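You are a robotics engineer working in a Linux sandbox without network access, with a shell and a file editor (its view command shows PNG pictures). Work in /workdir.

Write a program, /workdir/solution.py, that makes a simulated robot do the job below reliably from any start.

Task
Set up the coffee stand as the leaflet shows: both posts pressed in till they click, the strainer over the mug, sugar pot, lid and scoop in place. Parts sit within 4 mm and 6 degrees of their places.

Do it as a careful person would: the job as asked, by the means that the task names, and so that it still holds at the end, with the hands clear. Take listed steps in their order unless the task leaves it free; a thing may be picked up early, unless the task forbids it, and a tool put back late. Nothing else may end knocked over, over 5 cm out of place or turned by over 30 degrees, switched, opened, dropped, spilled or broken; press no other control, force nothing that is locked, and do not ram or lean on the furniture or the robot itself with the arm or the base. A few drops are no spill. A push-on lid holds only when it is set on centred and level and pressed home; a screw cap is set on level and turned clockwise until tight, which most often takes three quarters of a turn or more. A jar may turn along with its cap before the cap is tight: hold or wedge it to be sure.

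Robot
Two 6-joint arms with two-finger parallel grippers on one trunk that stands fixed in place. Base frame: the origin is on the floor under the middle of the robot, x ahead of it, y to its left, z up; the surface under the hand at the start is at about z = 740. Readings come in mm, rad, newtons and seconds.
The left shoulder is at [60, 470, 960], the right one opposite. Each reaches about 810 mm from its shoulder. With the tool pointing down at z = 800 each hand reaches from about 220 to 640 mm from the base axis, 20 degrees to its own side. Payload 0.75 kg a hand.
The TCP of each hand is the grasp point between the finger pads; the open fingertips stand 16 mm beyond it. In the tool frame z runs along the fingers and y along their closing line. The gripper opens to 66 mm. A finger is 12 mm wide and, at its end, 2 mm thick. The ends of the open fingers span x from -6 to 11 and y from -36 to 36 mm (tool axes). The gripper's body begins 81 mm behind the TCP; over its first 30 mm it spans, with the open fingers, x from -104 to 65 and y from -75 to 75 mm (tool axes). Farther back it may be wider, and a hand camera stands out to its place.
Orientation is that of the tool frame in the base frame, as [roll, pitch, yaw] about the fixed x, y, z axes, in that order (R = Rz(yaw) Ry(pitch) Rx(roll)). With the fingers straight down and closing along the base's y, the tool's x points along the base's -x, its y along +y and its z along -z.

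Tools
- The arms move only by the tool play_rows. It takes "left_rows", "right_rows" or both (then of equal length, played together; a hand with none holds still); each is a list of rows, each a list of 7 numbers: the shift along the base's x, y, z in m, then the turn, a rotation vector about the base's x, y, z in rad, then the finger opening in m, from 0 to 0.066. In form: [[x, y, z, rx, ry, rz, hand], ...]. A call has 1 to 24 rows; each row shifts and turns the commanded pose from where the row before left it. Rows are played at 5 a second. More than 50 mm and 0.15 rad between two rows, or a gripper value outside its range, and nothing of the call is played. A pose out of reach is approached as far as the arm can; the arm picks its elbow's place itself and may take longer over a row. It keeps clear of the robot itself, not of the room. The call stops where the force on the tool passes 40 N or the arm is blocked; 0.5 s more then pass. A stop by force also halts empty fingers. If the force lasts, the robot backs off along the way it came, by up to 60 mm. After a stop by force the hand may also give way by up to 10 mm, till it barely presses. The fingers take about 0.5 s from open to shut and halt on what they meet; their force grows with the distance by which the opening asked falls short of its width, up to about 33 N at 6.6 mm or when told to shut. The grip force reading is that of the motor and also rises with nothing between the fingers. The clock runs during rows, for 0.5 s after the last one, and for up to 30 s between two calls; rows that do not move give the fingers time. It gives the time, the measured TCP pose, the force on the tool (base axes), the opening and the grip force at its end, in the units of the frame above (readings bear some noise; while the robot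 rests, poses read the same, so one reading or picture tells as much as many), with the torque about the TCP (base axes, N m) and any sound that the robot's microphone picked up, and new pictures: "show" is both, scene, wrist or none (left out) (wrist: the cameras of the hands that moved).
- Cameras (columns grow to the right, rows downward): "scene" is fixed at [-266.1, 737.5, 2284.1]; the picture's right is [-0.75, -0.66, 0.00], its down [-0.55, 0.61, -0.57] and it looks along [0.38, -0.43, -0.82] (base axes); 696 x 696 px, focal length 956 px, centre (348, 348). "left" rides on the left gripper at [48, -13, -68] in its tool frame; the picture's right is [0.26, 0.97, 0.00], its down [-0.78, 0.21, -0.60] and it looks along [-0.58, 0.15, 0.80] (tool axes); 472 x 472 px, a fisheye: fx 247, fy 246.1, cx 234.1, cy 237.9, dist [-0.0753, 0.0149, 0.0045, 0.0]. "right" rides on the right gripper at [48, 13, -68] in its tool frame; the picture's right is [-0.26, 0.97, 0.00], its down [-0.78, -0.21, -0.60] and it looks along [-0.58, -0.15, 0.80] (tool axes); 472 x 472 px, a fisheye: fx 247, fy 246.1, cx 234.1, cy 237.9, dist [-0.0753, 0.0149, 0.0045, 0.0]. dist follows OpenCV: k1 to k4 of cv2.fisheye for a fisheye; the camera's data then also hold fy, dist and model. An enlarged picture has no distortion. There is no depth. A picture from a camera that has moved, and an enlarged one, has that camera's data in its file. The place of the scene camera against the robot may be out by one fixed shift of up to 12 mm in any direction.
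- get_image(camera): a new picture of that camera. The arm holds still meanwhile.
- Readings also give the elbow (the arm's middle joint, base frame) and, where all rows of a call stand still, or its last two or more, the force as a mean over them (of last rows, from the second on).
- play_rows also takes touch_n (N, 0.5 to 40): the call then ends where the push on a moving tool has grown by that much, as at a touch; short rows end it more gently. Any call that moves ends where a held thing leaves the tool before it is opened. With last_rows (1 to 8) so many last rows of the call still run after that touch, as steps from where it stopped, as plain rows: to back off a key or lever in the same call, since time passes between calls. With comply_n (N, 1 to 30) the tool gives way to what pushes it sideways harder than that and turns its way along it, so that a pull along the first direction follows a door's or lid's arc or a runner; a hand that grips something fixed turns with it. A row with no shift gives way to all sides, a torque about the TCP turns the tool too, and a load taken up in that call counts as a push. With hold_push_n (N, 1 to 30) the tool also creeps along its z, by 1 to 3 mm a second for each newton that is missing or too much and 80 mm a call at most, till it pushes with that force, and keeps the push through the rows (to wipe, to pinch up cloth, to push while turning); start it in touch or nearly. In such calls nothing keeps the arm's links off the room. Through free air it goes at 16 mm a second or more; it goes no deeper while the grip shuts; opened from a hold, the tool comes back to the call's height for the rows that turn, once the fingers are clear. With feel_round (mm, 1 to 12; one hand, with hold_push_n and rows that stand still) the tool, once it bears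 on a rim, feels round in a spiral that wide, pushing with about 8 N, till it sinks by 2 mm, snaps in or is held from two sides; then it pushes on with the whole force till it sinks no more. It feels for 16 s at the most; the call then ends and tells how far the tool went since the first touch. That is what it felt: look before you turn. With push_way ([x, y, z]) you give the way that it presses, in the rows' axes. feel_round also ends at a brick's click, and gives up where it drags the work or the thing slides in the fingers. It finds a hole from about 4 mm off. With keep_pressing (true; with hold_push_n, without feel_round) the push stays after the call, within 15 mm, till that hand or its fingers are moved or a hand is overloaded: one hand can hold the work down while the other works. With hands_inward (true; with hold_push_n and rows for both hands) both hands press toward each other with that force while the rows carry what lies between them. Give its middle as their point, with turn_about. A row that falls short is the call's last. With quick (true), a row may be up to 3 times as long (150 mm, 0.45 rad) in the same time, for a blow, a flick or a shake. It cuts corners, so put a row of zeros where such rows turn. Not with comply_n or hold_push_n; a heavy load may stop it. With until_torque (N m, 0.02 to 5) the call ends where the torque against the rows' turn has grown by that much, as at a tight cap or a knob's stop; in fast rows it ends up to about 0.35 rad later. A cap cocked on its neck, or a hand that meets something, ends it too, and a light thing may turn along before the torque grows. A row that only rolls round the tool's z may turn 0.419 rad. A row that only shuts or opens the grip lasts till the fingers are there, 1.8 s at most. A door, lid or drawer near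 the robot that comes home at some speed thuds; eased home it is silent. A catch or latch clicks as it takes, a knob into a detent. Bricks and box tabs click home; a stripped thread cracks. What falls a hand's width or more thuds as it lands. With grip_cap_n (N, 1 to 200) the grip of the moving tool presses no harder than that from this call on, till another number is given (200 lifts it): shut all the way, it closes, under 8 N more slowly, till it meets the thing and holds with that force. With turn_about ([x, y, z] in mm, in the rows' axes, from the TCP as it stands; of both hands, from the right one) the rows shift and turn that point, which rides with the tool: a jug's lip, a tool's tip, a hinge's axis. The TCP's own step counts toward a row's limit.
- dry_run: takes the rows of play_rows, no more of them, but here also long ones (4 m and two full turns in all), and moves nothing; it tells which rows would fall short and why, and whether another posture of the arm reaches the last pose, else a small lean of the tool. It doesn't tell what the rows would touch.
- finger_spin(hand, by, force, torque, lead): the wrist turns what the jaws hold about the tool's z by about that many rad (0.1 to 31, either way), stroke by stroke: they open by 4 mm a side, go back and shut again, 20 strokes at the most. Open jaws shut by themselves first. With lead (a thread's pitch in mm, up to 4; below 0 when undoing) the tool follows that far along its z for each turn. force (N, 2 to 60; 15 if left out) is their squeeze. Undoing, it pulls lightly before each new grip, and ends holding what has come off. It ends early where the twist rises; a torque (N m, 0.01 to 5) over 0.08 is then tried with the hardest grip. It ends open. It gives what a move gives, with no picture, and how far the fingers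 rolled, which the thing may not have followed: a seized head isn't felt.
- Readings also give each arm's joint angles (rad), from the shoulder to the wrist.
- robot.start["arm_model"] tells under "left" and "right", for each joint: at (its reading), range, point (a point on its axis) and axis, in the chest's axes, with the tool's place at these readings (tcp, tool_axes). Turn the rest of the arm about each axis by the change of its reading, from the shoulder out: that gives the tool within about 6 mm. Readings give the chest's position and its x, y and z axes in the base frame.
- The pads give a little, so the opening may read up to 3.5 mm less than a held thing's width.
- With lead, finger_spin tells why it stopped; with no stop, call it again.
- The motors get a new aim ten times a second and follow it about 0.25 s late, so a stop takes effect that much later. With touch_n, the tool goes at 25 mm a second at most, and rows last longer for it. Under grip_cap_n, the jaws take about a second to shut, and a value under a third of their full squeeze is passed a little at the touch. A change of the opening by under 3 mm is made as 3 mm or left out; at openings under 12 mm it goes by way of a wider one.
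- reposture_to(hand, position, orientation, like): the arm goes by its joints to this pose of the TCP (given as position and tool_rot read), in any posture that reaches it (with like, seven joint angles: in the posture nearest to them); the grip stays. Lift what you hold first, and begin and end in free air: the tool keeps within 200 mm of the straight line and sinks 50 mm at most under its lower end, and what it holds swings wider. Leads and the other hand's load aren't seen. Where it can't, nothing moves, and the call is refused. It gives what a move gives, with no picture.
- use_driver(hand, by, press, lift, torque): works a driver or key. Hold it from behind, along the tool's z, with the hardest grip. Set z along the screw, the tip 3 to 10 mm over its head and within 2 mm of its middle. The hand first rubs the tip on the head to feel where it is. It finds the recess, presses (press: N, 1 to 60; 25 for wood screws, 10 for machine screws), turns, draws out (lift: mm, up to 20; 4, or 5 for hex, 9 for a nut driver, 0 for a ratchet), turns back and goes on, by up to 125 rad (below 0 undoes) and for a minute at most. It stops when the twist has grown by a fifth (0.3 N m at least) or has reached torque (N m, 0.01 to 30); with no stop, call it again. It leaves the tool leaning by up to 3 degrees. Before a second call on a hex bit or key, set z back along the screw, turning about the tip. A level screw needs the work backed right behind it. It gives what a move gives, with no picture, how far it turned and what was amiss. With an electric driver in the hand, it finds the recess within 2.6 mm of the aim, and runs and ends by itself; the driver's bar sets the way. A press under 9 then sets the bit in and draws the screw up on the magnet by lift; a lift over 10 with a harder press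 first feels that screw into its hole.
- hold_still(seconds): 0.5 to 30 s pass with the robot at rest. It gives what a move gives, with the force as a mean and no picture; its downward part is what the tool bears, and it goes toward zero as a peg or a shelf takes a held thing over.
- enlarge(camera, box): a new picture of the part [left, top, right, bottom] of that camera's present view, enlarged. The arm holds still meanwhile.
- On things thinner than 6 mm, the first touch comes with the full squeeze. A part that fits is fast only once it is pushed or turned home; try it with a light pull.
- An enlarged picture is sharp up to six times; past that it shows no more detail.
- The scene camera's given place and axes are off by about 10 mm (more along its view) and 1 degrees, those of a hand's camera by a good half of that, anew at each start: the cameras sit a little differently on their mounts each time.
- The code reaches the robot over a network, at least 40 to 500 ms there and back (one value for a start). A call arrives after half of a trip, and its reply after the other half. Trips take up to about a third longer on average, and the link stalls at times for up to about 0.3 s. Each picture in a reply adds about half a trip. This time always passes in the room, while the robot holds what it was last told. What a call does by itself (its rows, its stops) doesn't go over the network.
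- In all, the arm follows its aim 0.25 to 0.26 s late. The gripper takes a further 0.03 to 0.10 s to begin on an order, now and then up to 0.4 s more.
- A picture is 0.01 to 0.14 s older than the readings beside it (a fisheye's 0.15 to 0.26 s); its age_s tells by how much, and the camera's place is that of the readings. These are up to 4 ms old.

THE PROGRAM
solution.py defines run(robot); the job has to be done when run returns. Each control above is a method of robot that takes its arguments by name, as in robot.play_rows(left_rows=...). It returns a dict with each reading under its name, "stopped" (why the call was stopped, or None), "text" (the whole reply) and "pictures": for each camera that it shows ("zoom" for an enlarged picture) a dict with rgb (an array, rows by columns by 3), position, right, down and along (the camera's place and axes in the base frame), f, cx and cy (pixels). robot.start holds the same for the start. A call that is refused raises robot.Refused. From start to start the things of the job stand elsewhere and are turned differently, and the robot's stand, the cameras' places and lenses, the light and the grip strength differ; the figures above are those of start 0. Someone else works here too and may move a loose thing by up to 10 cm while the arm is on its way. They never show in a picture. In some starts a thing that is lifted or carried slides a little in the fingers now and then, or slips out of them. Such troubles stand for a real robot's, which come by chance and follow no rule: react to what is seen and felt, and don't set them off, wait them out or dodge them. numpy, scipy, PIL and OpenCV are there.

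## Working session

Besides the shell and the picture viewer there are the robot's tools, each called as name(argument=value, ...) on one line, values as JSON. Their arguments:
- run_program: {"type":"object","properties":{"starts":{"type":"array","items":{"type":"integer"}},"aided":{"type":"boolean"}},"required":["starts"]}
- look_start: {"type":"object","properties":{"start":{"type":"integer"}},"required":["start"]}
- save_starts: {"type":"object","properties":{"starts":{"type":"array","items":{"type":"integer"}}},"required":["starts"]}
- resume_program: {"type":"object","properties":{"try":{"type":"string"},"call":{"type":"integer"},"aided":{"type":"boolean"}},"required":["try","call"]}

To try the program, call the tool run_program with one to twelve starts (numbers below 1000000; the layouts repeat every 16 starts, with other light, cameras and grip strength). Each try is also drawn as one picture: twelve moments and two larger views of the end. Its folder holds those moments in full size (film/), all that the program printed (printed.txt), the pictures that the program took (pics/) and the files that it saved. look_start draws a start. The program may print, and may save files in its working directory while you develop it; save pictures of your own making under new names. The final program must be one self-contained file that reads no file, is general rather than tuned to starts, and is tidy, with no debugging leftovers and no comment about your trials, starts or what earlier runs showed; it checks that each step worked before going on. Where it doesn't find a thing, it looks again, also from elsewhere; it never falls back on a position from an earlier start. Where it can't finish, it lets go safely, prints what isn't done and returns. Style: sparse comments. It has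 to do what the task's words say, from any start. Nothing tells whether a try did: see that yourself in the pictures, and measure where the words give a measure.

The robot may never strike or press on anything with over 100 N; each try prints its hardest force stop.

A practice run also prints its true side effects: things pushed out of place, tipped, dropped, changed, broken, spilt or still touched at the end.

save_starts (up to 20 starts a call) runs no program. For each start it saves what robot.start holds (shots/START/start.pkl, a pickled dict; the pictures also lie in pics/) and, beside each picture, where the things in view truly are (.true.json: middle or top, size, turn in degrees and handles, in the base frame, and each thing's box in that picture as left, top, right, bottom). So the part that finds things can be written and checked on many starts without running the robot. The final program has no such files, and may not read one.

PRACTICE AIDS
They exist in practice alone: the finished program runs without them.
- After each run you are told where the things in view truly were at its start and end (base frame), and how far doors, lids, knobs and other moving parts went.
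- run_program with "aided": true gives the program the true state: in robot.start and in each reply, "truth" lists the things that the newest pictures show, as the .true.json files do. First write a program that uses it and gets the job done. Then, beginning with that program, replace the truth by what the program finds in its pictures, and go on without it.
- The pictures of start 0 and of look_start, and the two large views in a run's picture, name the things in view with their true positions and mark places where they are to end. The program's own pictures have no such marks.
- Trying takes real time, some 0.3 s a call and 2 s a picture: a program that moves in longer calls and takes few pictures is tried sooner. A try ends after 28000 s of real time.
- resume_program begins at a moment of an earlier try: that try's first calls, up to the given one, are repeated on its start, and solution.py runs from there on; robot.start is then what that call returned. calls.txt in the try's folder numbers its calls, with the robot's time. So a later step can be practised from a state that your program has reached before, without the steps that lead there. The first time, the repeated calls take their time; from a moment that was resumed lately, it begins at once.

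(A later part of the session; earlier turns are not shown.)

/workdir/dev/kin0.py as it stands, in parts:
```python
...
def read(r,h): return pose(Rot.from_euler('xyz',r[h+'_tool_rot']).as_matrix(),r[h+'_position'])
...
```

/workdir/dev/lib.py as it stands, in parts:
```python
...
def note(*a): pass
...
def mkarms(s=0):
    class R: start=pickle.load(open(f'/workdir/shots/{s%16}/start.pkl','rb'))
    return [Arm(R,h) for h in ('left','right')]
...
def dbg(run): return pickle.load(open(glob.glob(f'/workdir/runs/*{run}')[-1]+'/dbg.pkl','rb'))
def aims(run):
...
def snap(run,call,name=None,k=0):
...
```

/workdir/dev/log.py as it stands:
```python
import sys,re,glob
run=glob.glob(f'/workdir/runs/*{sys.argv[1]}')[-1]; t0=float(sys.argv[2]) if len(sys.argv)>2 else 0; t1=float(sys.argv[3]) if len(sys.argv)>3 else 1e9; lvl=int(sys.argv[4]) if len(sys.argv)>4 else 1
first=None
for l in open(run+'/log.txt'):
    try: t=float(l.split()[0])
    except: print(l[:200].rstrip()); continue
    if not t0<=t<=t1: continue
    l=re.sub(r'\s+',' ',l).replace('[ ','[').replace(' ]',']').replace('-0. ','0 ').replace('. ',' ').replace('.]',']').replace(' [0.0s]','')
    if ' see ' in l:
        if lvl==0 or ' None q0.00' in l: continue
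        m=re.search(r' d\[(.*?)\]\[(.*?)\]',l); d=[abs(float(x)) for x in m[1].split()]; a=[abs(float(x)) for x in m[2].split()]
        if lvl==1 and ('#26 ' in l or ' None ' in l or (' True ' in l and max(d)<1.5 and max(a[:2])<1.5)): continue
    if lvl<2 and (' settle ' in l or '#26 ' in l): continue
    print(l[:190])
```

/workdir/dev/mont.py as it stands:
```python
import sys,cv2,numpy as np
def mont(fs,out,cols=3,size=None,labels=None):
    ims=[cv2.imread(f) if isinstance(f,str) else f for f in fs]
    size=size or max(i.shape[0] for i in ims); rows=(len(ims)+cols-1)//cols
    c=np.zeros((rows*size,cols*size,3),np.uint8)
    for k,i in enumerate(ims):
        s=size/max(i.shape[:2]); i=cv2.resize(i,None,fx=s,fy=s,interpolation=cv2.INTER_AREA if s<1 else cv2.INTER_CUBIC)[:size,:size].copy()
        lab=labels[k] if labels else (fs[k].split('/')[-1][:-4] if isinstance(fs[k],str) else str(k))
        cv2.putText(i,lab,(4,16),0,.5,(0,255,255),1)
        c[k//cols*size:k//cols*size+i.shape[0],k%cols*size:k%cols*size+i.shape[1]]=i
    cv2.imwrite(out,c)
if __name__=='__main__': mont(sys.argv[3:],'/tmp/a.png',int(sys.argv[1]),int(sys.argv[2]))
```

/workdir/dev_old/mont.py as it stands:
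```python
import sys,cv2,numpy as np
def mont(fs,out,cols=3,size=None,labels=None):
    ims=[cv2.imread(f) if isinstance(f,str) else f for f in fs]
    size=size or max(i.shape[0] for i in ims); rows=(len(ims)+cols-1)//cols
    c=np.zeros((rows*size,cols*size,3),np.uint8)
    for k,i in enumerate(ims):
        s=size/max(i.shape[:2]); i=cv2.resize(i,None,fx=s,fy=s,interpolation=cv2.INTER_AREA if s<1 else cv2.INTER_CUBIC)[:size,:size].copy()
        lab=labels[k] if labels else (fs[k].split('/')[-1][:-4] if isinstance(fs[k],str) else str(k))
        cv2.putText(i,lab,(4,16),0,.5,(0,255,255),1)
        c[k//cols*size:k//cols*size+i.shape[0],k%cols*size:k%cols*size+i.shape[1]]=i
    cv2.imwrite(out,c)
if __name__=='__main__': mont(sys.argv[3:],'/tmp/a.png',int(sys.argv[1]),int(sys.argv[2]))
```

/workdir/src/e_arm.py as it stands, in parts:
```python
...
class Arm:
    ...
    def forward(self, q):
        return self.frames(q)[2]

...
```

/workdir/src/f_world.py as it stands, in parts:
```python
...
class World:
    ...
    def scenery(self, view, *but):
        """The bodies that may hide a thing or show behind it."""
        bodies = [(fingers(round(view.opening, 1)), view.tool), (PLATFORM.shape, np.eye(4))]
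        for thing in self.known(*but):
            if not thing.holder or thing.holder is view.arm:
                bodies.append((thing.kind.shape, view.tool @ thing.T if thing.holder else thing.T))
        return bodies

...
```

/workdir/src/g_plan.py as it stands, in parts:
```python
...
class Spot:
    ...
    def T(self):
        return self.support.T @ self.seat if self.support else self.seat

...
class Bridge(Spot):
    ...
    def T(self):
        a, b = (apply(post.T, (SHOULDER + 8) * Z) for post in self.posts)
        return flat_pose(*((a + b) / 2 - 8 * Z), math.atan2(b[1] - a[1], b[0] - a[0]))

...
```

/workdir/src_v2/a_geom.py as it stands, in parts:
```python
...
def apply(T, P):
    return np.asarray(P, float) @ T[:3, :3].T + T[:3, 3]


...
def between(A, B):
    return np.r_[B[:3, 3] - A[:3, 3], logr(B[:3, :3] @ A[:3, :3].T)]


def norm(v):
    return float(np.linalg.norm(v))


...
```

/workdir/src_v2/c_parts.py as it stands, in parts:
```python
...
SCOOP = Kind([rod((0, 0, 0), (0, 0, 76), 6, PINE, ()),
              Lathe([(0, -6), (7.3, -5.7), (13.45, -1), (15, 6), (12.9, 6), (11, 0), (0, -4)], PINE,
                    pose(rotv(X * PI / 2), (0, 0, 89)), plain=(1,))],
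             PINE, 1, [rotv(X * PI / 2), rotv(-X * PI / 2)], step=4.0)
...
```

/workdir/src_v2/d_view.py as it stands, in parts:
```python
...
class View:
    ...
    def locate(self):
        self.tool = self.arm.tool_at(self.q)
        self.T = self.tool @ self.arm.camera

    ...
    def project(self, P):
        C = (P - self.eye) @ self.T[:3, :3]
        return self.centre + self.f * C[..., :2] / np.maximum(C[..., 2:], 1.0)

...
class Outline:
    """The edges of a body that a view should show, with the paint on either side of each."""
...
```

View /tmp/a.png

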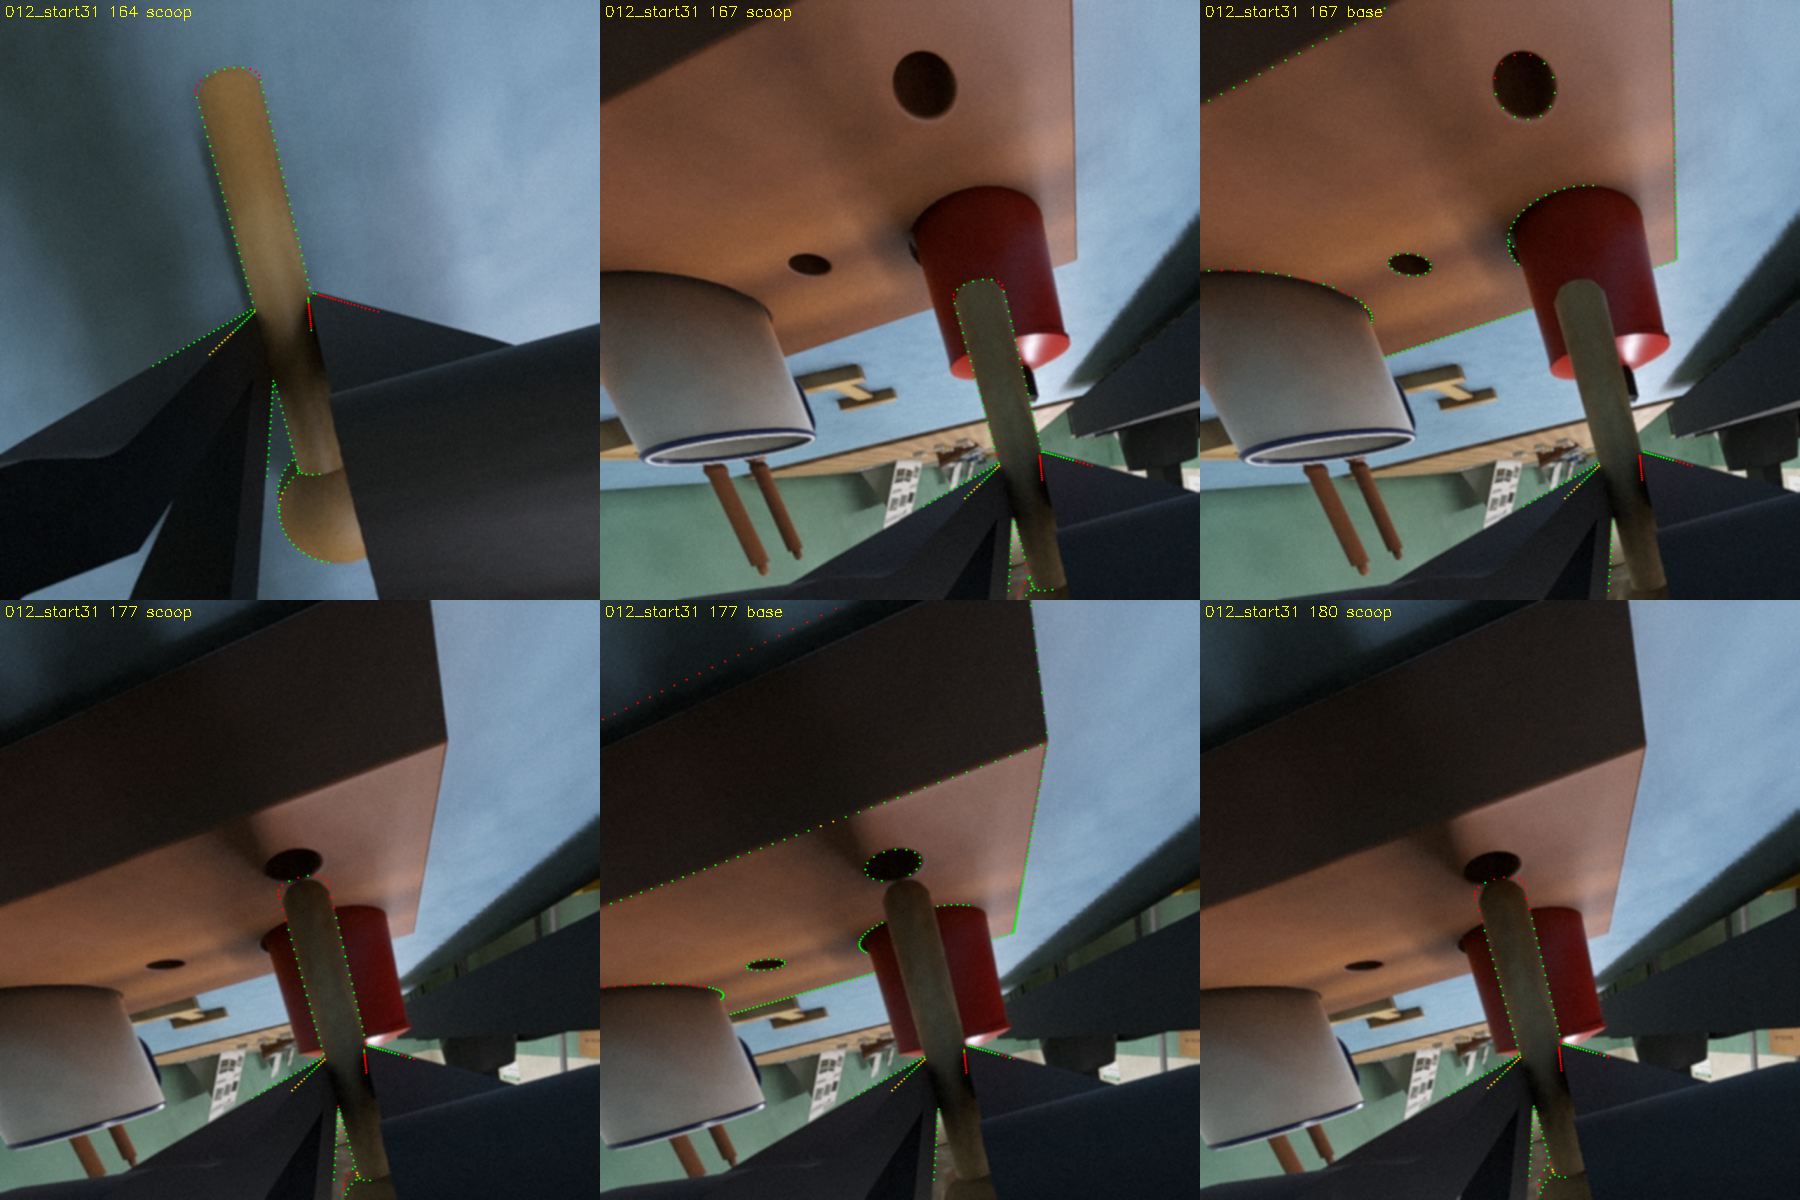

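```bash
cd /workdir && cat dev/shapefit.py; export OMP_NUM_THREADS=1 OPENBLAS_NUM_THREADS=1 && python3 -c "
exec(open('dev/lib.py').read())
ims=[];labs=[]
for run,call in [('012_start31',164),('012_start31',167),('012_start31',177),('012_start31',180),('012_start31',285),('012_start31',296)]:
    try: w,v,t=snap(run,call,'scoop')
    except Exception as e: print(call,e); continue
    v.locate(); T=t.fitT; uv=v.project(apply(T,(0,0,3))); k=6; r=50
    x,y=uv.astype(int); x=np.clip(x,r,v.size-r); y=np.clip(y,r,v.size-r)
    im=cv2.resize(v.raw[y-r:y+r,x-r:x+r,::-1],None,fx=k,fy=k,interpolation=cv2.INTER_CUBIC); im=np.clip(im*1.6,0,255).astype(np.uint8)
    o=Outline(v,SCOOP.shape,T,w.scenery(v,t))
    for u in o.uv: cv2.circle(im,tuple(int(a) for a in (u-[x-r,y-r])*k),2,(0,255,0),-1)
    ims.append(im); labs.append(f'{call} {norm(T[:3,3]-v.eye)/v.f:.2f}mm/px')
mont(ims,'/tmp/a.png',3,600,labs)
"
```

```text
exec(open('/workdir/dev/lib.py').read())
def collect(name,runs,least=.3,cover=100,n=18):
    out=[]
    for r in runs:
        seen=set()
        for s in dbg(r)['snaps']:
            if s[1].startswith(name) and s[0] not in seen and s[0]>27: seen.add(s[0]); out.append((r,s[0],s[1]))
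    np.random.default_rng(0).shuffle(out); V=[]
    for it in out:
        w,v,t=snap(*it); f=loose(w,v,t,n=2)
        if f.quality>least and f.cover>cover: V.append([v,w.scenery(v,t),f.T,it,t.fitT])
        if len(V)==n: break
    return V
def score(V,shape,update=False,sig=(3,3,3,.03,.03,.05)):
    tot=[]
    for x in V:
        v,oth,T,_,T0=x; f=refine(v,shape,T,T0,np.diag(np.square(sig)),oth,(12,5) if update else (5,))
        o=Outline(v,shape,f.T,oth); o.search(10); m,t=o.match(f.T,3.0); m2,t2=o.match(f.T,1.2); tot.append((t.sum()+t2.sum())/2/o.weight.sum())
        if update: x[2]=f.T
    return np.mean(tot)
def optimise(V,make,p,steps=(1.2,.6,.3,.15)):
    p=np.array(p,float)
    for st in steps:
        best=score(V,make(p),True); best=score(V,make(p))
        for i in range(len(p)):
            for d in (st,-st):
                moved=False
                while True:
                    q=p.copy(); q[i]+=d; s=score(V,make(q))
                    if s<=best+2e-4: break
                    p,best,moved=q,s,True
                if moved: break
        print(st,round(best,3),p.round(2).tolist(),flush=True)
    return p
RUNS=['011_start1','011_start15','011_start14','011_start9']
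which=sys.argv[1]
if which=='lid':
    make=lambda p:[Lathe([(0,0),(p[0],0),(p[0],p[1]),(25,p[1]),(25,p[2]),(p[3],p[4]),(p[3],p[5]),(p[6],26),(0,26)],[RED]*5+[BLACK]*3)]; p=[19,5,8,7.9,12.5,24,6]
if which=='pot':
    make=lambda p:[Lathe([(0,0),(p[0],0),(24.5,46),(p[1],46),(p[2],p[3]),(0,p[3])],[RED]*4+[WHITE])]; p=[24.5,22.4,22.4,28.5]
if which=='scoop':
    make=lambda p:[rod((0,0,0),(0,0,p[0]),6,PINE,()),Lathe([(0,-6),(p[1],p[2]),(p[3],p[4]),(15,6),(p[5],6),(p[6],p[7]),(0,-4)],PINE,pose(rotv(X*PI/2),(0,0,89)),plain=(1,))]; p=[76,7,-4.5,13.6,-1,12.9,11,.2]
if which=='post':
    make=lambda p:[Lathe([(0,0),(6,0),(6,p[0]),(11,p[0]),(11,p[1]),(p[2],p[3]),(p[4],p[5]),(p[6],p[7]),(p[8],p[9]),(p[10],p[9]),(p[10],p[11]),(p[12],158),(0,158)],WOOD)]; p=[14,21.8,7.9,25.9,10.2,32.7,8.3,39.7,8.8,144,4.9,155,3.3]
V=collect(which,RUNS,cover=30 if which=='post' else 100,least=.6 if which in('scoop','post') else .3,n=14); print(len(V))
p=optimise(V,make,p)
ims=[]
for v,oth,T,it,_ in V[:6]:
    w,v,t=snap(*it); t.kind=Kind(make(p),RED,0); t.T=inv(v.tool)@T if t.holder else T; ims.append(draw(w,v,2,[t]))
mont(ims,f'/tmp/{which}.png',3,600)
```

View /tmp/a.png

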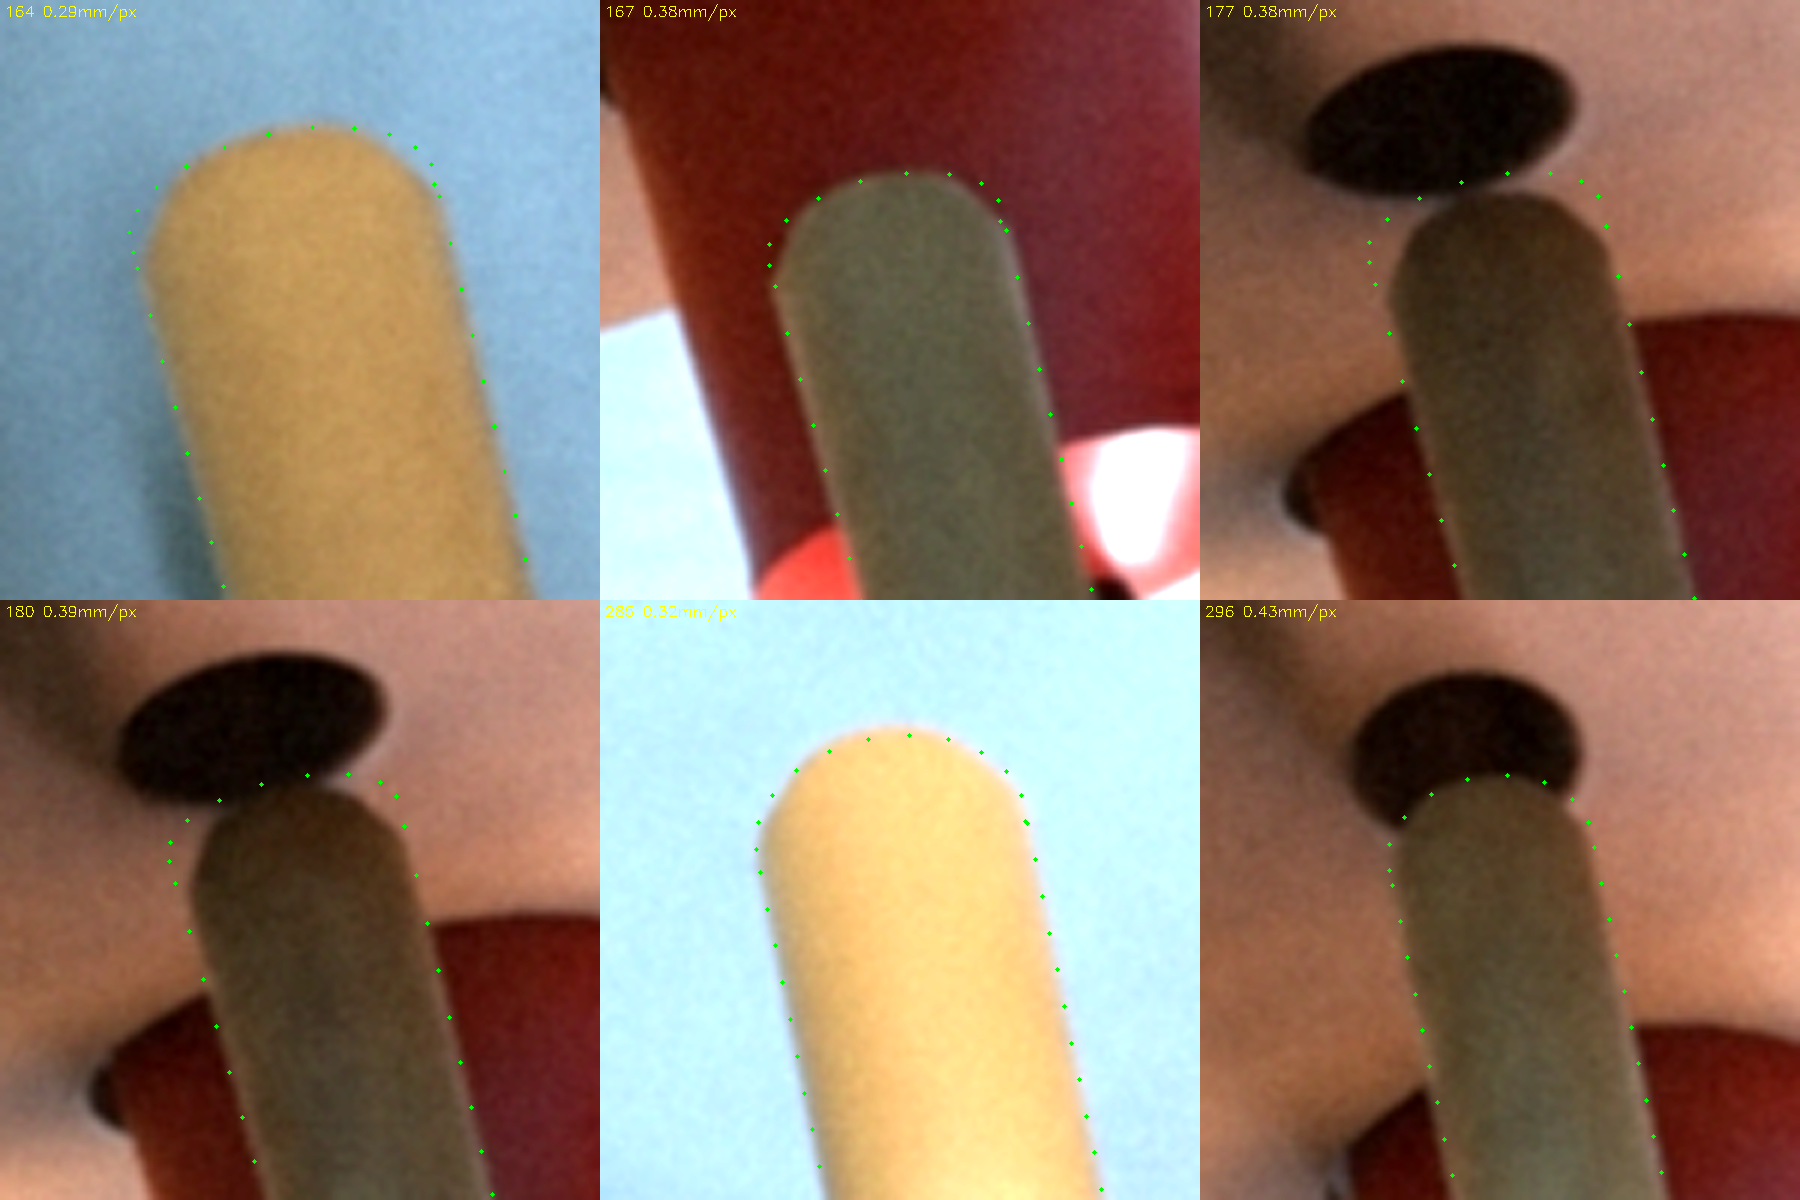

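```bash
cd /workdir && python3 dev/log.py 012_start27 120 215 1 | cut -c1-180 | head -30; echo; python3 dev/log.py 012_start16 0 2000 0 | grep -v "PLAN\| grip \| at " | cut -c1-120 | head -70
```

```text
 128.6 #65 see pot p65 True q0.75 c228 d[0 0.3 -1.6][-0.2 -0.2 0.8] err[6.9 1.8 -0.5] true[613.0, -190.0, 763.0] yaw-88/-10 tilt0/0 
 139.6 #71 at [-1.5 -0.3 -1.2] [-8.3 -4.4 2.1] 
 141.8 #72 grip 0 -> 4.2 f[-8.4 -4.7 1.6] 
 144.2 #74 PLAN pot right cost3.1 w2.5 gc0.0 lean20>19 to None[369.9 45 740] [0.2s] 
 147.5 #75 STOP play_rows stopped in row 5 (right hand): the held thing left the tool; the commanded pose is now the measured one 
 147.5 #75 SETBACK the pot is not where it was 
 149.1 #76 grip 16.5 -> 16.1 f[-3.8 -2.6 -1.4] 
 156.0 #79 see mug p79 False q0.37 c32 d[0 0 0][0 0 0] err[4.2 2.4 -0.1] true[509.0, 204.0, 786.0] yaw175/176 tilt0/0 
 156.0 #79 see pot p79 True q0.97 c33 d[-4.2 1.7 6.6][-0.1 -0.1 0.9] err[6.6 1.8 -0.1] true[610.0, -255.0, 763.0] yaw-96/-1 tilt0/0 
 156.0 #79 find pot True 1.70 [0.1s] 
 156.0 #79 PLAN pot right cost3.2 w49 gc0.0 lean10>10 to None[294.9 -5 740] [0.2s] 
 192.6 #98 at [0.1 0.6 2.2] [-2.5 -1.8 1.6] 
 194.6 #99 grip 0 -> 46.9 f[0.2 -0.5 3.6] 
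 197.1 #101 PLAN pot right cost3.0 w49 gc0.0 lean7>9 to None[294.9 -5 740] [0.2s] 

 99.3 #50 entry -5.7 [-1 0.5] [-3.8 3.6 2] 
 100.6 #51 down 0.0 [0.5 -0.7 9.9] 
 101.7 #53 seen [0.4 -0.7 0.4 0.1 0 0.3] 
 107.3 #56 ===== mug 
 157.6 #84 entry 0.7 [3.6 4.4] [-7.8 -8.4 6.6] 
 172.1 #94 entry 0.9 [4.1 4.5] [-7.9 -8.7 7] 
 181.4 #101 entry 0.8 [6 4.8] [-6.8 -7.2 6.5] 
 195.7 #111 entry 0.9 [3.8 6.2] [-7.8 -8.9 6.5] 
 208.2 #120 entry 0.9 [3.4 5.4] [-3.1 -3.4 4.4] 
 224.0 #131 entry 0.7 [4.2 4.1] [-8.2 -8.8 7.3] 
 241.3 #142 entry 0.7 [4.6 6] [-7 -8.2 5.7] 
 255.4 #152 entry 0.6 [2.3 5.7] [-5.5 -6.9 5.7] 
 267.9 #161 entry 0.3 [1.2 0.9] [-7.4 -7.9 5.2] 
 282.8 #171 entry -4.8 [-1.1 -2.2] [-2 -1.4 6.3] 
 284.1 #172 down 0.9 [6.7 5.9 0.4] 
 285.2 #174 seen [-0.7 0.4 1.2 0.6 -0.2 169.3] 
 291.4 #177 ===== pot 
 327.8 #199 entry -4.2 [0.2 -0.6] [-4.1 -4.9 0.9] 
 329.8 #200 down 0.8 [7 8.4 0.9] 
 330.9 #202 seen [0.3 0.8 0.7 0.1 0.6 -159.1] 
 335.9 #205 ===== lid 
 445.6 #261 entry -1.2 [1 -1.1] [-9.7 9 4.7] 
 462.2 #272 entry -0.4 [0.6 -2.1] [-8.4 8.3 5] 
 475.1 #281 entry -2.1 [2.3 -0.3] [-9 9.1 4.8] 
 489.4 #291 entry -5.4 [0.5 1.5] [-7.4 6.5 2.1] 
 491.7 #292 down 0.4 [-7.7 7.2 4.3] 
 492.8 #294 seen [1.9 0.7 0 -0.1 -0.1 0.3] 
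 498.2 #297 ===== scoop 
 552.5 #327 entry -6.1 [0.8 1] [-3.9 6.2 0.1] 
 554.6 #328 down 2.2 [-4.3 7.6 4] 
 556.5 #329 TEXT heard: snap 
 556.5 #329 press 11 0.7 [0.9 -2.2 17.1] None True 
 557.6 #331 seen [-0.1 0 1.6 -0.7 0.1 99.3] 
 563.5 #334 ===== post_b 
 603.6 #357 entry -4.9 [0 1.3] [-3 4 0.7] 
 605.7 #358 down 1.6 [2.2 -3.4 6.9] 
 607.7 #359 TEXT heard: snap 
 607.7 #359 press 11 0.2 [0.7 -2.5 17.4] None True 
 608.8 #361 seen [-0.2 0.2 0.7 -0.5 0.3 89.2] 
 614.8 #364 ===== post_a 
 658.7 #391 entry -2.7 [0.7 -0.4] [-1.2 2.4 1.7] 
 661.0 #392 down 1.6 [2.6 -4.2 1.6] 
 662.1 #394 seen [1.1 -1.8 2.7 -1 -0.5 0.1] 
 667.1 #397 ===== yoke 
 711.6 #421 entry -7.4 [-0.3 -0.5] [-3.6 -10.6 -2.1] 
 713.9 #422 down 3.1 [3.2 10.8 2.6] 
 715.9 #423 pressed -5.1 [0.5 3.6 5.5] 
 717.0 #425 seen [-1.8 -0.7 -5.8 -0.2 0.4 -0.1] 
 722.7 #428 ===== strainer 
```

```bash
cd /workdir && export OMP_NUM_THREADS=1 OPENBLAS_NUM_THREADS=1 && python3 -c "
exec(open('dev/lib.py').read())
np.set_printoptions(precision=1)
for x in aims('012_start16'):
    if 138<x['t']<200 or 432<x['t']<465:
        a=x['arm']; d=between(a.forward(x['q0']),a.forward(x['q']))
        print(x['i'],x['rows'],'daim',(x['aim']-x['aim0'])*1e3,'dq',(x['q']-x['q0'])*1e3,'e',(x['aim']-x['q'])*1e3,'dp',d[:3])
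"; python3 dev/log.py 012_start16 145 200 2 | grep -v " see " | cut -c1-150; cat dev/fric.py
```

```text
71 23 daim [  666.2  -178.8   216.4   263.6   523.3 -1340.6] dq [  664.2  -186.9   205.1   260.5   511.8 -1337.5] e [  1.3 -48.3  -0.4   4.7   9.9   0.1] dp [-345.3  306.    42.7]
74 8 daim [  5.7  96.1  15.4  16.7 -75.  -24. ] dq [  6.   53.   17.6  11.  -68.  -19.4] e [ 1.  -5.1 -2.6 10.3  2.9 -4.5] dp [ -1.9   2.2 -33. ]
76 7 daim [  1.2  21.1 -19.5   0.   -0.    0. ] dq [ 1.7 22.4 -6.7  2.1 -1.1 -0.7] e [  0.5  -6.5 -15.4   8.2   4.   -3.8] dp [-1.8 -0.2 -9.8]
77 6 daim [ -6.3 -47.6  -0.   -0.    0.    0. ] dq [-2.3 -4.7 -7.4  0.8  6.6  0.1] e [ -3.5 -49.3  -8.    7.3  -2.5  -3.9] dp [2.  1.  4.6]
78 5 daim [ 5.6 42.8  0.1  0.   0.   0. ] dq [-0.3 -0.3  0.7  3.1 -3.8 -3.4] e [ 2.3 -6.2 -8.6  4.3  1.3 -0.5] dp [0.3 0.7 0.1]
80 6 daim [ -5.6 -35.8  -7.3  -0.    0.    0. ] dq [-2.   0.1 -6.9  0.8 -2.9 -5.4] e [ -1.3 -42.2  -9.1   3.5   4.2   5. ] dp [2.7 1.5 1.7]
81 7 daim [ 6.9 -4.9 16.1  0.  -0.   0. ] dq [ 2.7 -0.7  5.  -0.4  1.8  5.2] e [  2.9 -46.4   2.    3.9   2.4  -0.2] dp [-2.4 -0.6 -0.9]
82 6 daim [ 0.  -0.1  4.5 -0.   0.   0. ] dq [ 1.  -1.1 12.7 -0.8 -2.3  0.8] e [  1.9 -45.3  -6.1   4.7   4.7  -1. ] dp [-2.6 -2.4 -2.8]
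84 7 daim [ -5.   67.  -36.1   0.   -0.   -0. ] dq [ -1.9  21.4 -35.4   4.4   8.9  -8.3] e [-1.2  0.3 -6.8  0.3 -4.2  7.3] dp [ 4.2  4.7 -1.5]
85 5 daim [ -0.  -52.3   5.7   0.    0.    0. ] dq [-0.7 -2.9  3.3 -1.4 -2.6  4.2] e [ -0.4 -49.   -4.4   1.7  -1.6   3.1] dp [ 0.5 -0.5  0.5]
87 4 daim [  1.3 -18.   32.5   8.4  -7.  -10.1] dq [ -0.8 -22.4  34.2   0.8 -13.5  -6.1] e [  1.7 -44.7  -6.1   9.3   4.8  -1. ] dp [-2.4 -3.8  2.6]
88 5 daim [ 3.5 -0.   3.5  0.  -0.  -0. ] dq [ 2.9 -1.3  0.8 -0.5  2.   1.3] e [  2.3 -43.4  -3.4   9.8   2.8  -2.3] dp [-1.6  0.5  0.5]
90 5 daim [ -6.4   5.5 -11.   -0.    0.    0. ] dq [-3.1 -2.1 -5.2  4.   2.1 -5.7] e [ -1.  -35.8  -9.2   5.8   0.7   3.4] dp [2.  0.9 2.8]
91 6 daim [ 4.8 39.4  6.9  0.  -0.  -0. ] dq [ 2.7  9.8  0.6 -0.5  0.5 -0.2] e [ 1.1 -6.2 -2.9  6.3  0.2  3.6] dp [-2.4 -0.7 -5.3]
92 5 daim [ -5.2 -39.3   2.   -0.    0.    0. ] dq [-1.8 -0.8  3.1  0.4 -1.4  1.8] e [ -2.3 -44.8  -4.    5.9   1.7   1.9] dp [ 0.4 -0.9 -0.4]
94 7 daim [ -0.8  63.1 -34.5   0.    0.    0. ] dq [ -0.9  14.8 -27.    2.3   1.7   1.8] e [ -2.3   3.5 -11.5   3.7  -0.    0. ] dp [ 4.   4.4 -0.6]
95 5 daim [  0.  -52.9  10.5  -0.   -0.    0. ] dq [-0.5  0.2 -1.1 -2.7  1.7 -1.7] e [ -1.8 -49.6  -0.    6.4  -1.8   1.7] dp [ 0.4 -0.5 -0. ]
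97 4 daim [ -0.4 -12.   19.   -4.2   7.7   1.7] dq [ -0.2 -14.5  22.4  -1.    2.6   1.2] e [ -2.  -47.1  -3.4   3.2   3.3   2.2] dp [-3.4 -4.   1.8]
99 5 daim [ -1.2   7.7 -14.9  -0.    0.    0. ] dq [-0.9 -0.8 -3.1  1.9  1.8 -0.8] e [ -2.3 -38.6 -15.2   1.3   1.4   2.9] dp [0.7 0.6 1.4]
101 8 daim [ -0.4  64.  -29.7   0.   -0.   -0. ] dq [ -0.8  22.  -31.7   0.1   1.7   4.4] e [ -1.9   3.4 -13.1   1.3  -0.3  -1.4] dp [ 4.4  4.3 -3.3]
102 5 daim [  0.  -51.6   6.3   0.    0.    0. ] dq [-0.7 -1.7  2.6  1.  -3.9 -2.3] e [ -1.1 -46.5  -9.4   0.3   3.7   0.9] dp [ 0.5 -0.   0.2]
104 4 daim [  9.  -17.2  29.6  -0.2  -1.9   4.1] dq [  6.5 -19.1  29.9  -5.   -7.5   2.3] e [  1.3 -44.6  -9.7   5.1   9.2   2.7] dp [-5.5 -2.6  1.7]
105 5 daim [-0.  -3.4  5.7  0.  -0.  -0. ] dq [ 0.5 -2.3  2.4 -0.4  1.7  0.6] e [  0.8 -45.7  -6.4   5.5   7.5   2.1] dp [-0.7 -0.4  0.6]
107 5 daim [ -4.2   6.3 -10.5  -0.    0.    0. ] dq [-1.5 -1.7 -6.9  1.9  2.3 -1.1] e [ -1.8 -37.7 -10.    3.6   5.3   3.1] dp [1.8 1.4 2.9]
108 6 daim [ 4.4 36.   8.6 -0.   0.   0. ] dq [ 0.3  4.2  6.1  0.3 -2.5  0.1] e [ 2.4 -5.9 -7.4  3.3  7.8  3. ] dp [-1.5 -1.5 -3.8]
109 5 daim [  0.4 -38.5   3.2  -0.    0.    0. ] dq [ 1.4 -0.5 -0.  -1.1  4.9  3.7] e [  1.4 -43.9  -4.2   4.4   2.9  -0.7] dp [-1.2 -0.3  0.3]
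111 7 daim [ -5.   65.4 -37.9  -0.   -0.   -0. ] dq [ -1.4  18.8 -29.7   4.3   1.5  -4.5] e [ -2.2   2.7 -12.4   0.2   1.5   3.8] dp [ 4.2  4.7 -1.8]
112 5 daim [  0.  -51.6   9.8  -0.    0.    0. ] dq [-1.3 -0.3 -0.8 -4.8  1.5  1.2] e [ -0.9 -48.7  -1.8   5.   -0.    2.6] dp [ 1. -1.  0.]
114 4 daim [  1.9 -20.9  37.6   6.2   0.4  -2.3] dq [  0.4 -22.3  38.5   1.   -5.6   1. ] e [  0.6 -47.2  -2.7  10.2   5.9  -0.7] dp [-5.1 -5.4  1.7]
253 8 daim [  1.3  42.6  35.4  -8.  -63.1 -53.1] dq [  1.2  51.6  15.4  -6.6 -47.9 -42.3] e [  3.6  -9.9   4.1   3.7 -11.4  -3.4] dp [  0.6   0.8 -35.9]
255 4 daim [  3.1  10.4   3.6   8.8 -13.2  -6.6] dq [  3.7  12.    3.7   6.4 -17.8  -9.6] e [  3.  -11.4   3.9   6.2  -6.8  -0.5] dp [-1.1 -2.5 -7.6]
257 5 daim [  0.  -40.9  -4.8  -0.    0.    0. ] dq [ 0.4 -0.5  0.9  0.1 -0.6 -0.1] e [  2.6 -51.8  -1.8   6.1  -6.2  -0.4] dp [-0.2 -0.1  0. ]
258 5 daim [-6.6 -3.5  5.6  0.  -0.  -0. ] dq [-2.7 -4.1 12.7  1.3 -7.5 -6.8] e [ -1.3 -51.2  -8.9   4.8   1.3   6.4] dp [ 0.6  1.5 -1.3]
259 5 daim [ 6.3 -5.2  6.6 -0.   0.   0. ] dq [ 0.2 -8.4 10.8  1.  -4.5 -1. ] e [  4.8 -48.1 -13.2   3.8   5.8   7.5] dp [-0.5  0.2  1.7]
261 7 daim [  0.3  67.  -25.7   0.   -0.   -0. ] dq [  1.4  20.4 -25.9  -0.5   4.7   9.2] e [  3.7  -1.4 -13.    4.3   1.1  -1.7] dp [ 1.1 -2.  -4.3]
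262 6 daim [  0.  -59.2  10.3   0.    0.    0. ] dq [  0.7 -12.7   9.8   0.3  -2.6  -5.3] e [  3.1 -47.9 -12.5   4.    3.8   3.6] dp [-0.3 -0.2  4.4]
264 5 daim [ 0.  -2.5  5.1  0.   0.   0. ] dq [ 0.3 -2.8  3.9  0.2 -1.  -0.6] e [  2.7 -47.7 -11.3   3.8   4.7   4.2] dp [-0.4  0.1  0.5]
265 5 daim [-5.  -2.2  5.1  0.  -0.  -0. ] dq [ 0.1 -2.6 -5.  -1.9  5.1  5.8] e [ -2.3 -47.3  -1.2   5.7  -0.3  -1.6] dp [ 0.4 -0.2  2.8]
266 6 daim [ 0.  45.9 -2.1  0.   0.   0. ] dq [-0.1  6.8  0.3 -1.3 -0.2 -4.8] e [-2.2 -8.1 -3.6  7.  -0.1  3.2] dp [-0.6  0.8 -4.1]
268 5 daim [  5.4 -38.5  -6.3   0.   -0.   -0. ] dq [ 1.4  1.2 -0.1  1.4 -2.  -1.4] e [  1.8 -47.8  -9.8   5.5   1.9   4.6] dp [-0.5 -0.8 -0.5]
269 5 daim [-6.3 -5.5  7.5 -0.   0.   0. ] dq [-3.  -0.8  0.1  0.9  0.7  0.4] e [ -1.5 -52.4  -2.3   4.6   1.2   4.2] dp [1.3 0.9 0.6]
270 5 daim [ 5.5 -2.   2.4  0.  -0.  -0. ] dq [ 2.  -1.  -1.1 -2.   2.4  9.7] e [  2.  -53.4   1.1   6.7  -1.2  -5.5] dp [-0.9 -0.4  0.7]
272 7 daim [ -0.   65.7 -26.5   0.    0.    0. ] dq [  0.9  11.  -10.2   2.9  -4.   -1.2] e [  1.1   1.2 -15.2   3.7   2.9  -4.2] dp [ 0.7 -1.7 -3.2]
273 6 daim [  0.  -62.6  20.1   0.    0.    0. ] dq [ 0.3 -2.9 -3.4 -5.7 12.2  3. ] e [  0.8 -58.4   8.4   9.4  -9.3  -7.2] dp [-0.9  1.2  2.3]
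 148.2 #78 settle [-1.2 -1.3 -1.1][0.1 0.1 0.2] f[-0.2 -0.9 1.4] 
 154.9 #82 settle [0.8 0.5 0.9][0.4 -0.1 0.1] f[7.7 8.1 -3.5] 
 157.6 #84 entry 0.7 [3.6 4.4] [-7.8 -8.4 6.6] 
 163.3 #88 settle [0 -0.5 -1.2][-0.1 0.3 -0.1] f[6.2 6.5 -3.7] 
 169.3 #92 settle [0.1 0.1 1.6][-0.1 0 -0.1] f[1.9 2.7 -3.7] 
 172.1 #94 entry 0.9 [4.1 4.5] [-7.9 -8.7 7] 
 176.0 #97 settle [0.2 0.2 0.4][-0.1 0 -0.1] f[6.5 7.8 -4.2] 
 178.4 #99 settle [-0.2 -0.4 -1.1][-0.2 0 -0.1] f[-1.1 -0.8 -2.9] 
 181.4 #101 entry 0.8 [6 4.8] [-6.8 -7.2 6.5] 
 187.0 #105 settle [-0.3 -0.4 -0.2][-0.1 0.3 -0.1] f[5.6 6.7 -4] 
 193.0 #109 settle [0.6 0 0.3][0.1 0 -0] f[4.1 4.4 -3.1] 
 195.7 #111 entry 0.9 [3.8 6.2] [-7.8 -8.9 6.5] 
 199.6 #114 settle [-0.5 0.5 0.5][0.1 0 0.1] f[6.8 7.7 -3.7] 
exec(open('/workdir/dev/lib.py').read())
def data(run):
    log=open(glob.glob(f'/workdir/runs/*{run}')[-1]+'/log.txt').read().split('\n'); bad=set()
    for l in log:
        p=l.split()
        if len(p)>2 and p[2] in('entry','down','pressed','press','at','felt'): i=int(p[1][1:]); bad|={i,i+1}|({i-1} if p[2]=='at' else set())
    S=dbg(run); snaps={s[0]:s for s in S['snaps']}; out=[]
    for a in aims(run):
        if a['stopped'] or a['i'] in bad: continue
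        rows=S['replies'][a['i']-1][1][a['side']+'_rows']; mv=[r for r in rows if any(r[:6])]
        if not mv or len(rows)-len(mv)<2: continue
        arm=a['arm']; C=arm.forward(a['aim']); back=np.sum(mv[-2:],0) if len(mv)>5 else None
        q=a['q']; cam=a['i']+1 in snaps and snaps[a['i']+1][2]==a['side']
        if cam: q=snaps[a['i']+1][3]
        dq=q-a['q0']
        if len(mv)>5:
            dq=a['aim']-arm.inverse(nudged(C,-np.r_[back[:3]*1000,back[3:6]])); last=a['aim']-arm.inverse(nudged(C,-np.r_[np.array(mv[-1][:3])*1000,mv[-1][3:6]])); dq=np.where((dq*last>0)&(dq*(q-a['q0'])>0),dq,0)
        out.append(dict(side=a['side'],q=q,e=(a['aim']-q)*1e3,dq=dq*1e3,big=len(mv)>5,cam=cam,t=a['t'],out=arm.forward(np.r_[0,q[1:]])[0,2],held=rows[-1][6]==0,tot=(q-a['q0'])*1e3))
    return out
RUNS=['011_start1','011_start14','011_start15','012_start16','012_start26','012_start27','012_start31']
D={r:data(r) for r in RUNS}
def rs(x): return 1.48*np.median(np.abs(x-np.median(x)))
def robust(A,y):
    w=np.ones(len(y))
    for _ in range(10):
        c=np.linalg.lstsq(A*w[:,None],y*w,rcond=None)[0]; r=y-A@c; w=1/np.sqrt(1+(r/(1.5*rs(r)))**2)
    return c,r
def feats(d,j):
    q=d['q']; s=np.sign(d['dq'][j]); u,f,o=math.sin(q[1]+CRANK),math.sin(q[1]+q[2]),d['out']
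    g={0:[1],1:[1,u,f,o],2:[1,f,o],3:[1,math.sin(q[3])*math.sin(q[4])],4:[1,o],5:[1]}[j]
    return g+[s*x for x in g]+[s*d['big'],d['held']]
if __name__=='__main__':
  for j in range(6):
    R=[(r,d) for r in RUNS for d in D[r] if abs(d['dq'][j])>5]
    A=np.array([feats(d,j) for _,d in R],float); y=np.array([d['e'][j] for _,d in R]); c,res=robust(A,y); s=np.array([np.sign(d['dq'][j]) for _,d in R])
    print('J',j,len(y),c.round(1),'res',round(rs(res),2),'cam',round(rs(res[[d['cam'] for _,d in R]]),2))
    o=[];rr=[]
    for r in RUNS:
        for side in('left','right'):
            m=np.array([x==r and d['side']==side for x,d in R])
            if m.sum()>15: c2,r2=robust(np.c_[np.ones(m.sum()),s[m]],res[m]); o.append(f'{c2[0]:.1f}/{c2[1]:.1f}'); rr+=list(r2)
    print('   ',' '.join(o),'res',round(rs(np.array(rr)),2))
```

```bash
cd /workdir && export OMP_NUM_THREADS=1 OPENBLAS_NUM_THREADS=1 && cat > dev/noise.py <<'E'
exec(open('dev/lib.py').read())
np.set_printoptions(precision=2)
arms=dict(zip(('left','right'),mkarms()))
for run in ['012_start16','012_start26','012_start31']:
    S=dbg(run); R=S['replies']; A=[];B=[];C=[];D=[]; seen=set()
    for s in S['snaps']:
        i=s[0]
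        if i in seen or i<27 or R[i-2][0]!='play_rows': continue
        seen.add(i); a=arms[s[2]]; r=R[i-2][2]; a.note(r); qc=s[3]
        rows=R[i-2][1].get(s[2]+'_rows')
        if not rows or any(rows[-2][:6]): continue
        A.append(a.q-qc); B.append(np.delete(r[s[2]+'_joint angles'],2)-qc); C.append(between(a.forward(qc),a.read)*[1,1,1,1e3,1e3,1e3]); D.append(s[2]=='left')
    A,B,C,D=map(np.array,(A,B,C,D))
    for m in (D,~D):
        if m.sum()>10: print(run,m.sum(),'pose q',np.median(A[m],0)*1e3,A[m].std(0)*1e3,'\n    joints',np.median(B[m],0)*1e3,B[m].std(0)*1e3,'\n    pose',np.median(C[m],0),C[m].std(0))
print(R[100][2]); print([ (n,list(r)) for n,k,r,p in R if n=='enlarge'][0], [p for n,k,r,p in R if n=='enlarge'][40])
E
python3 dev/noise.py
```

```text
012_start16 57 pose q [ 0.85  0.93 -1.52 -1.17 -1.16  0.03] [1.23 2.64 4.65 1.31 3.39 1.72] 
    joints [ 0.96  2.84 -3.63 -1.14 -1.72 -0.79] [1.41 2.59 4.27 1.05 3.63 1.54] 
    pose [ 0.35 -0.16 -0.23  1.54 -1.03  0.21] [0.67 0.38 0.19 0.95 0.96 0.89]
012_start16 50 pose q [ -0.87 -10.77  19.62   0.51 -11.95  -6.29] [1.04 5.08 9.61 1.68 6.55 3.69] 
    joints [ -0.49  -9.59  18.23   0.02 -12.35  -6.9 ] [1.17 5.24 9.71 1.55 6.86 3.5 ] 
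    pose [-0.74 -1.92  0.37  2.43 -4.06 -0.44] [0.48 0.86 0.19 2.12 2.01 1.06]
012_start26 68 pose q [ 0.09  0.15 -0.49  0.83  0.58  0.3 ] [0.52 0.96 1.72 1.64 1.46 1.95] 
    joints [ 0.18  1.89 -2.6   0.69  1.36 -0.59] [0.75 0.89 1.56 1.69 1.   1.92] 
    pose [-0.16 -0.25 -0.05 -0.77  0.99  0.21] [0.17 0.2  0.19 0.87 0.79 0.73]Traceback (most recent call last):
  File "/workdir/dev/noise.py", line 11, in <module>
    if not rows or any(rows[-2][:6]): continue
                       ~~~~^^^^
IndexError: list index out of range
```

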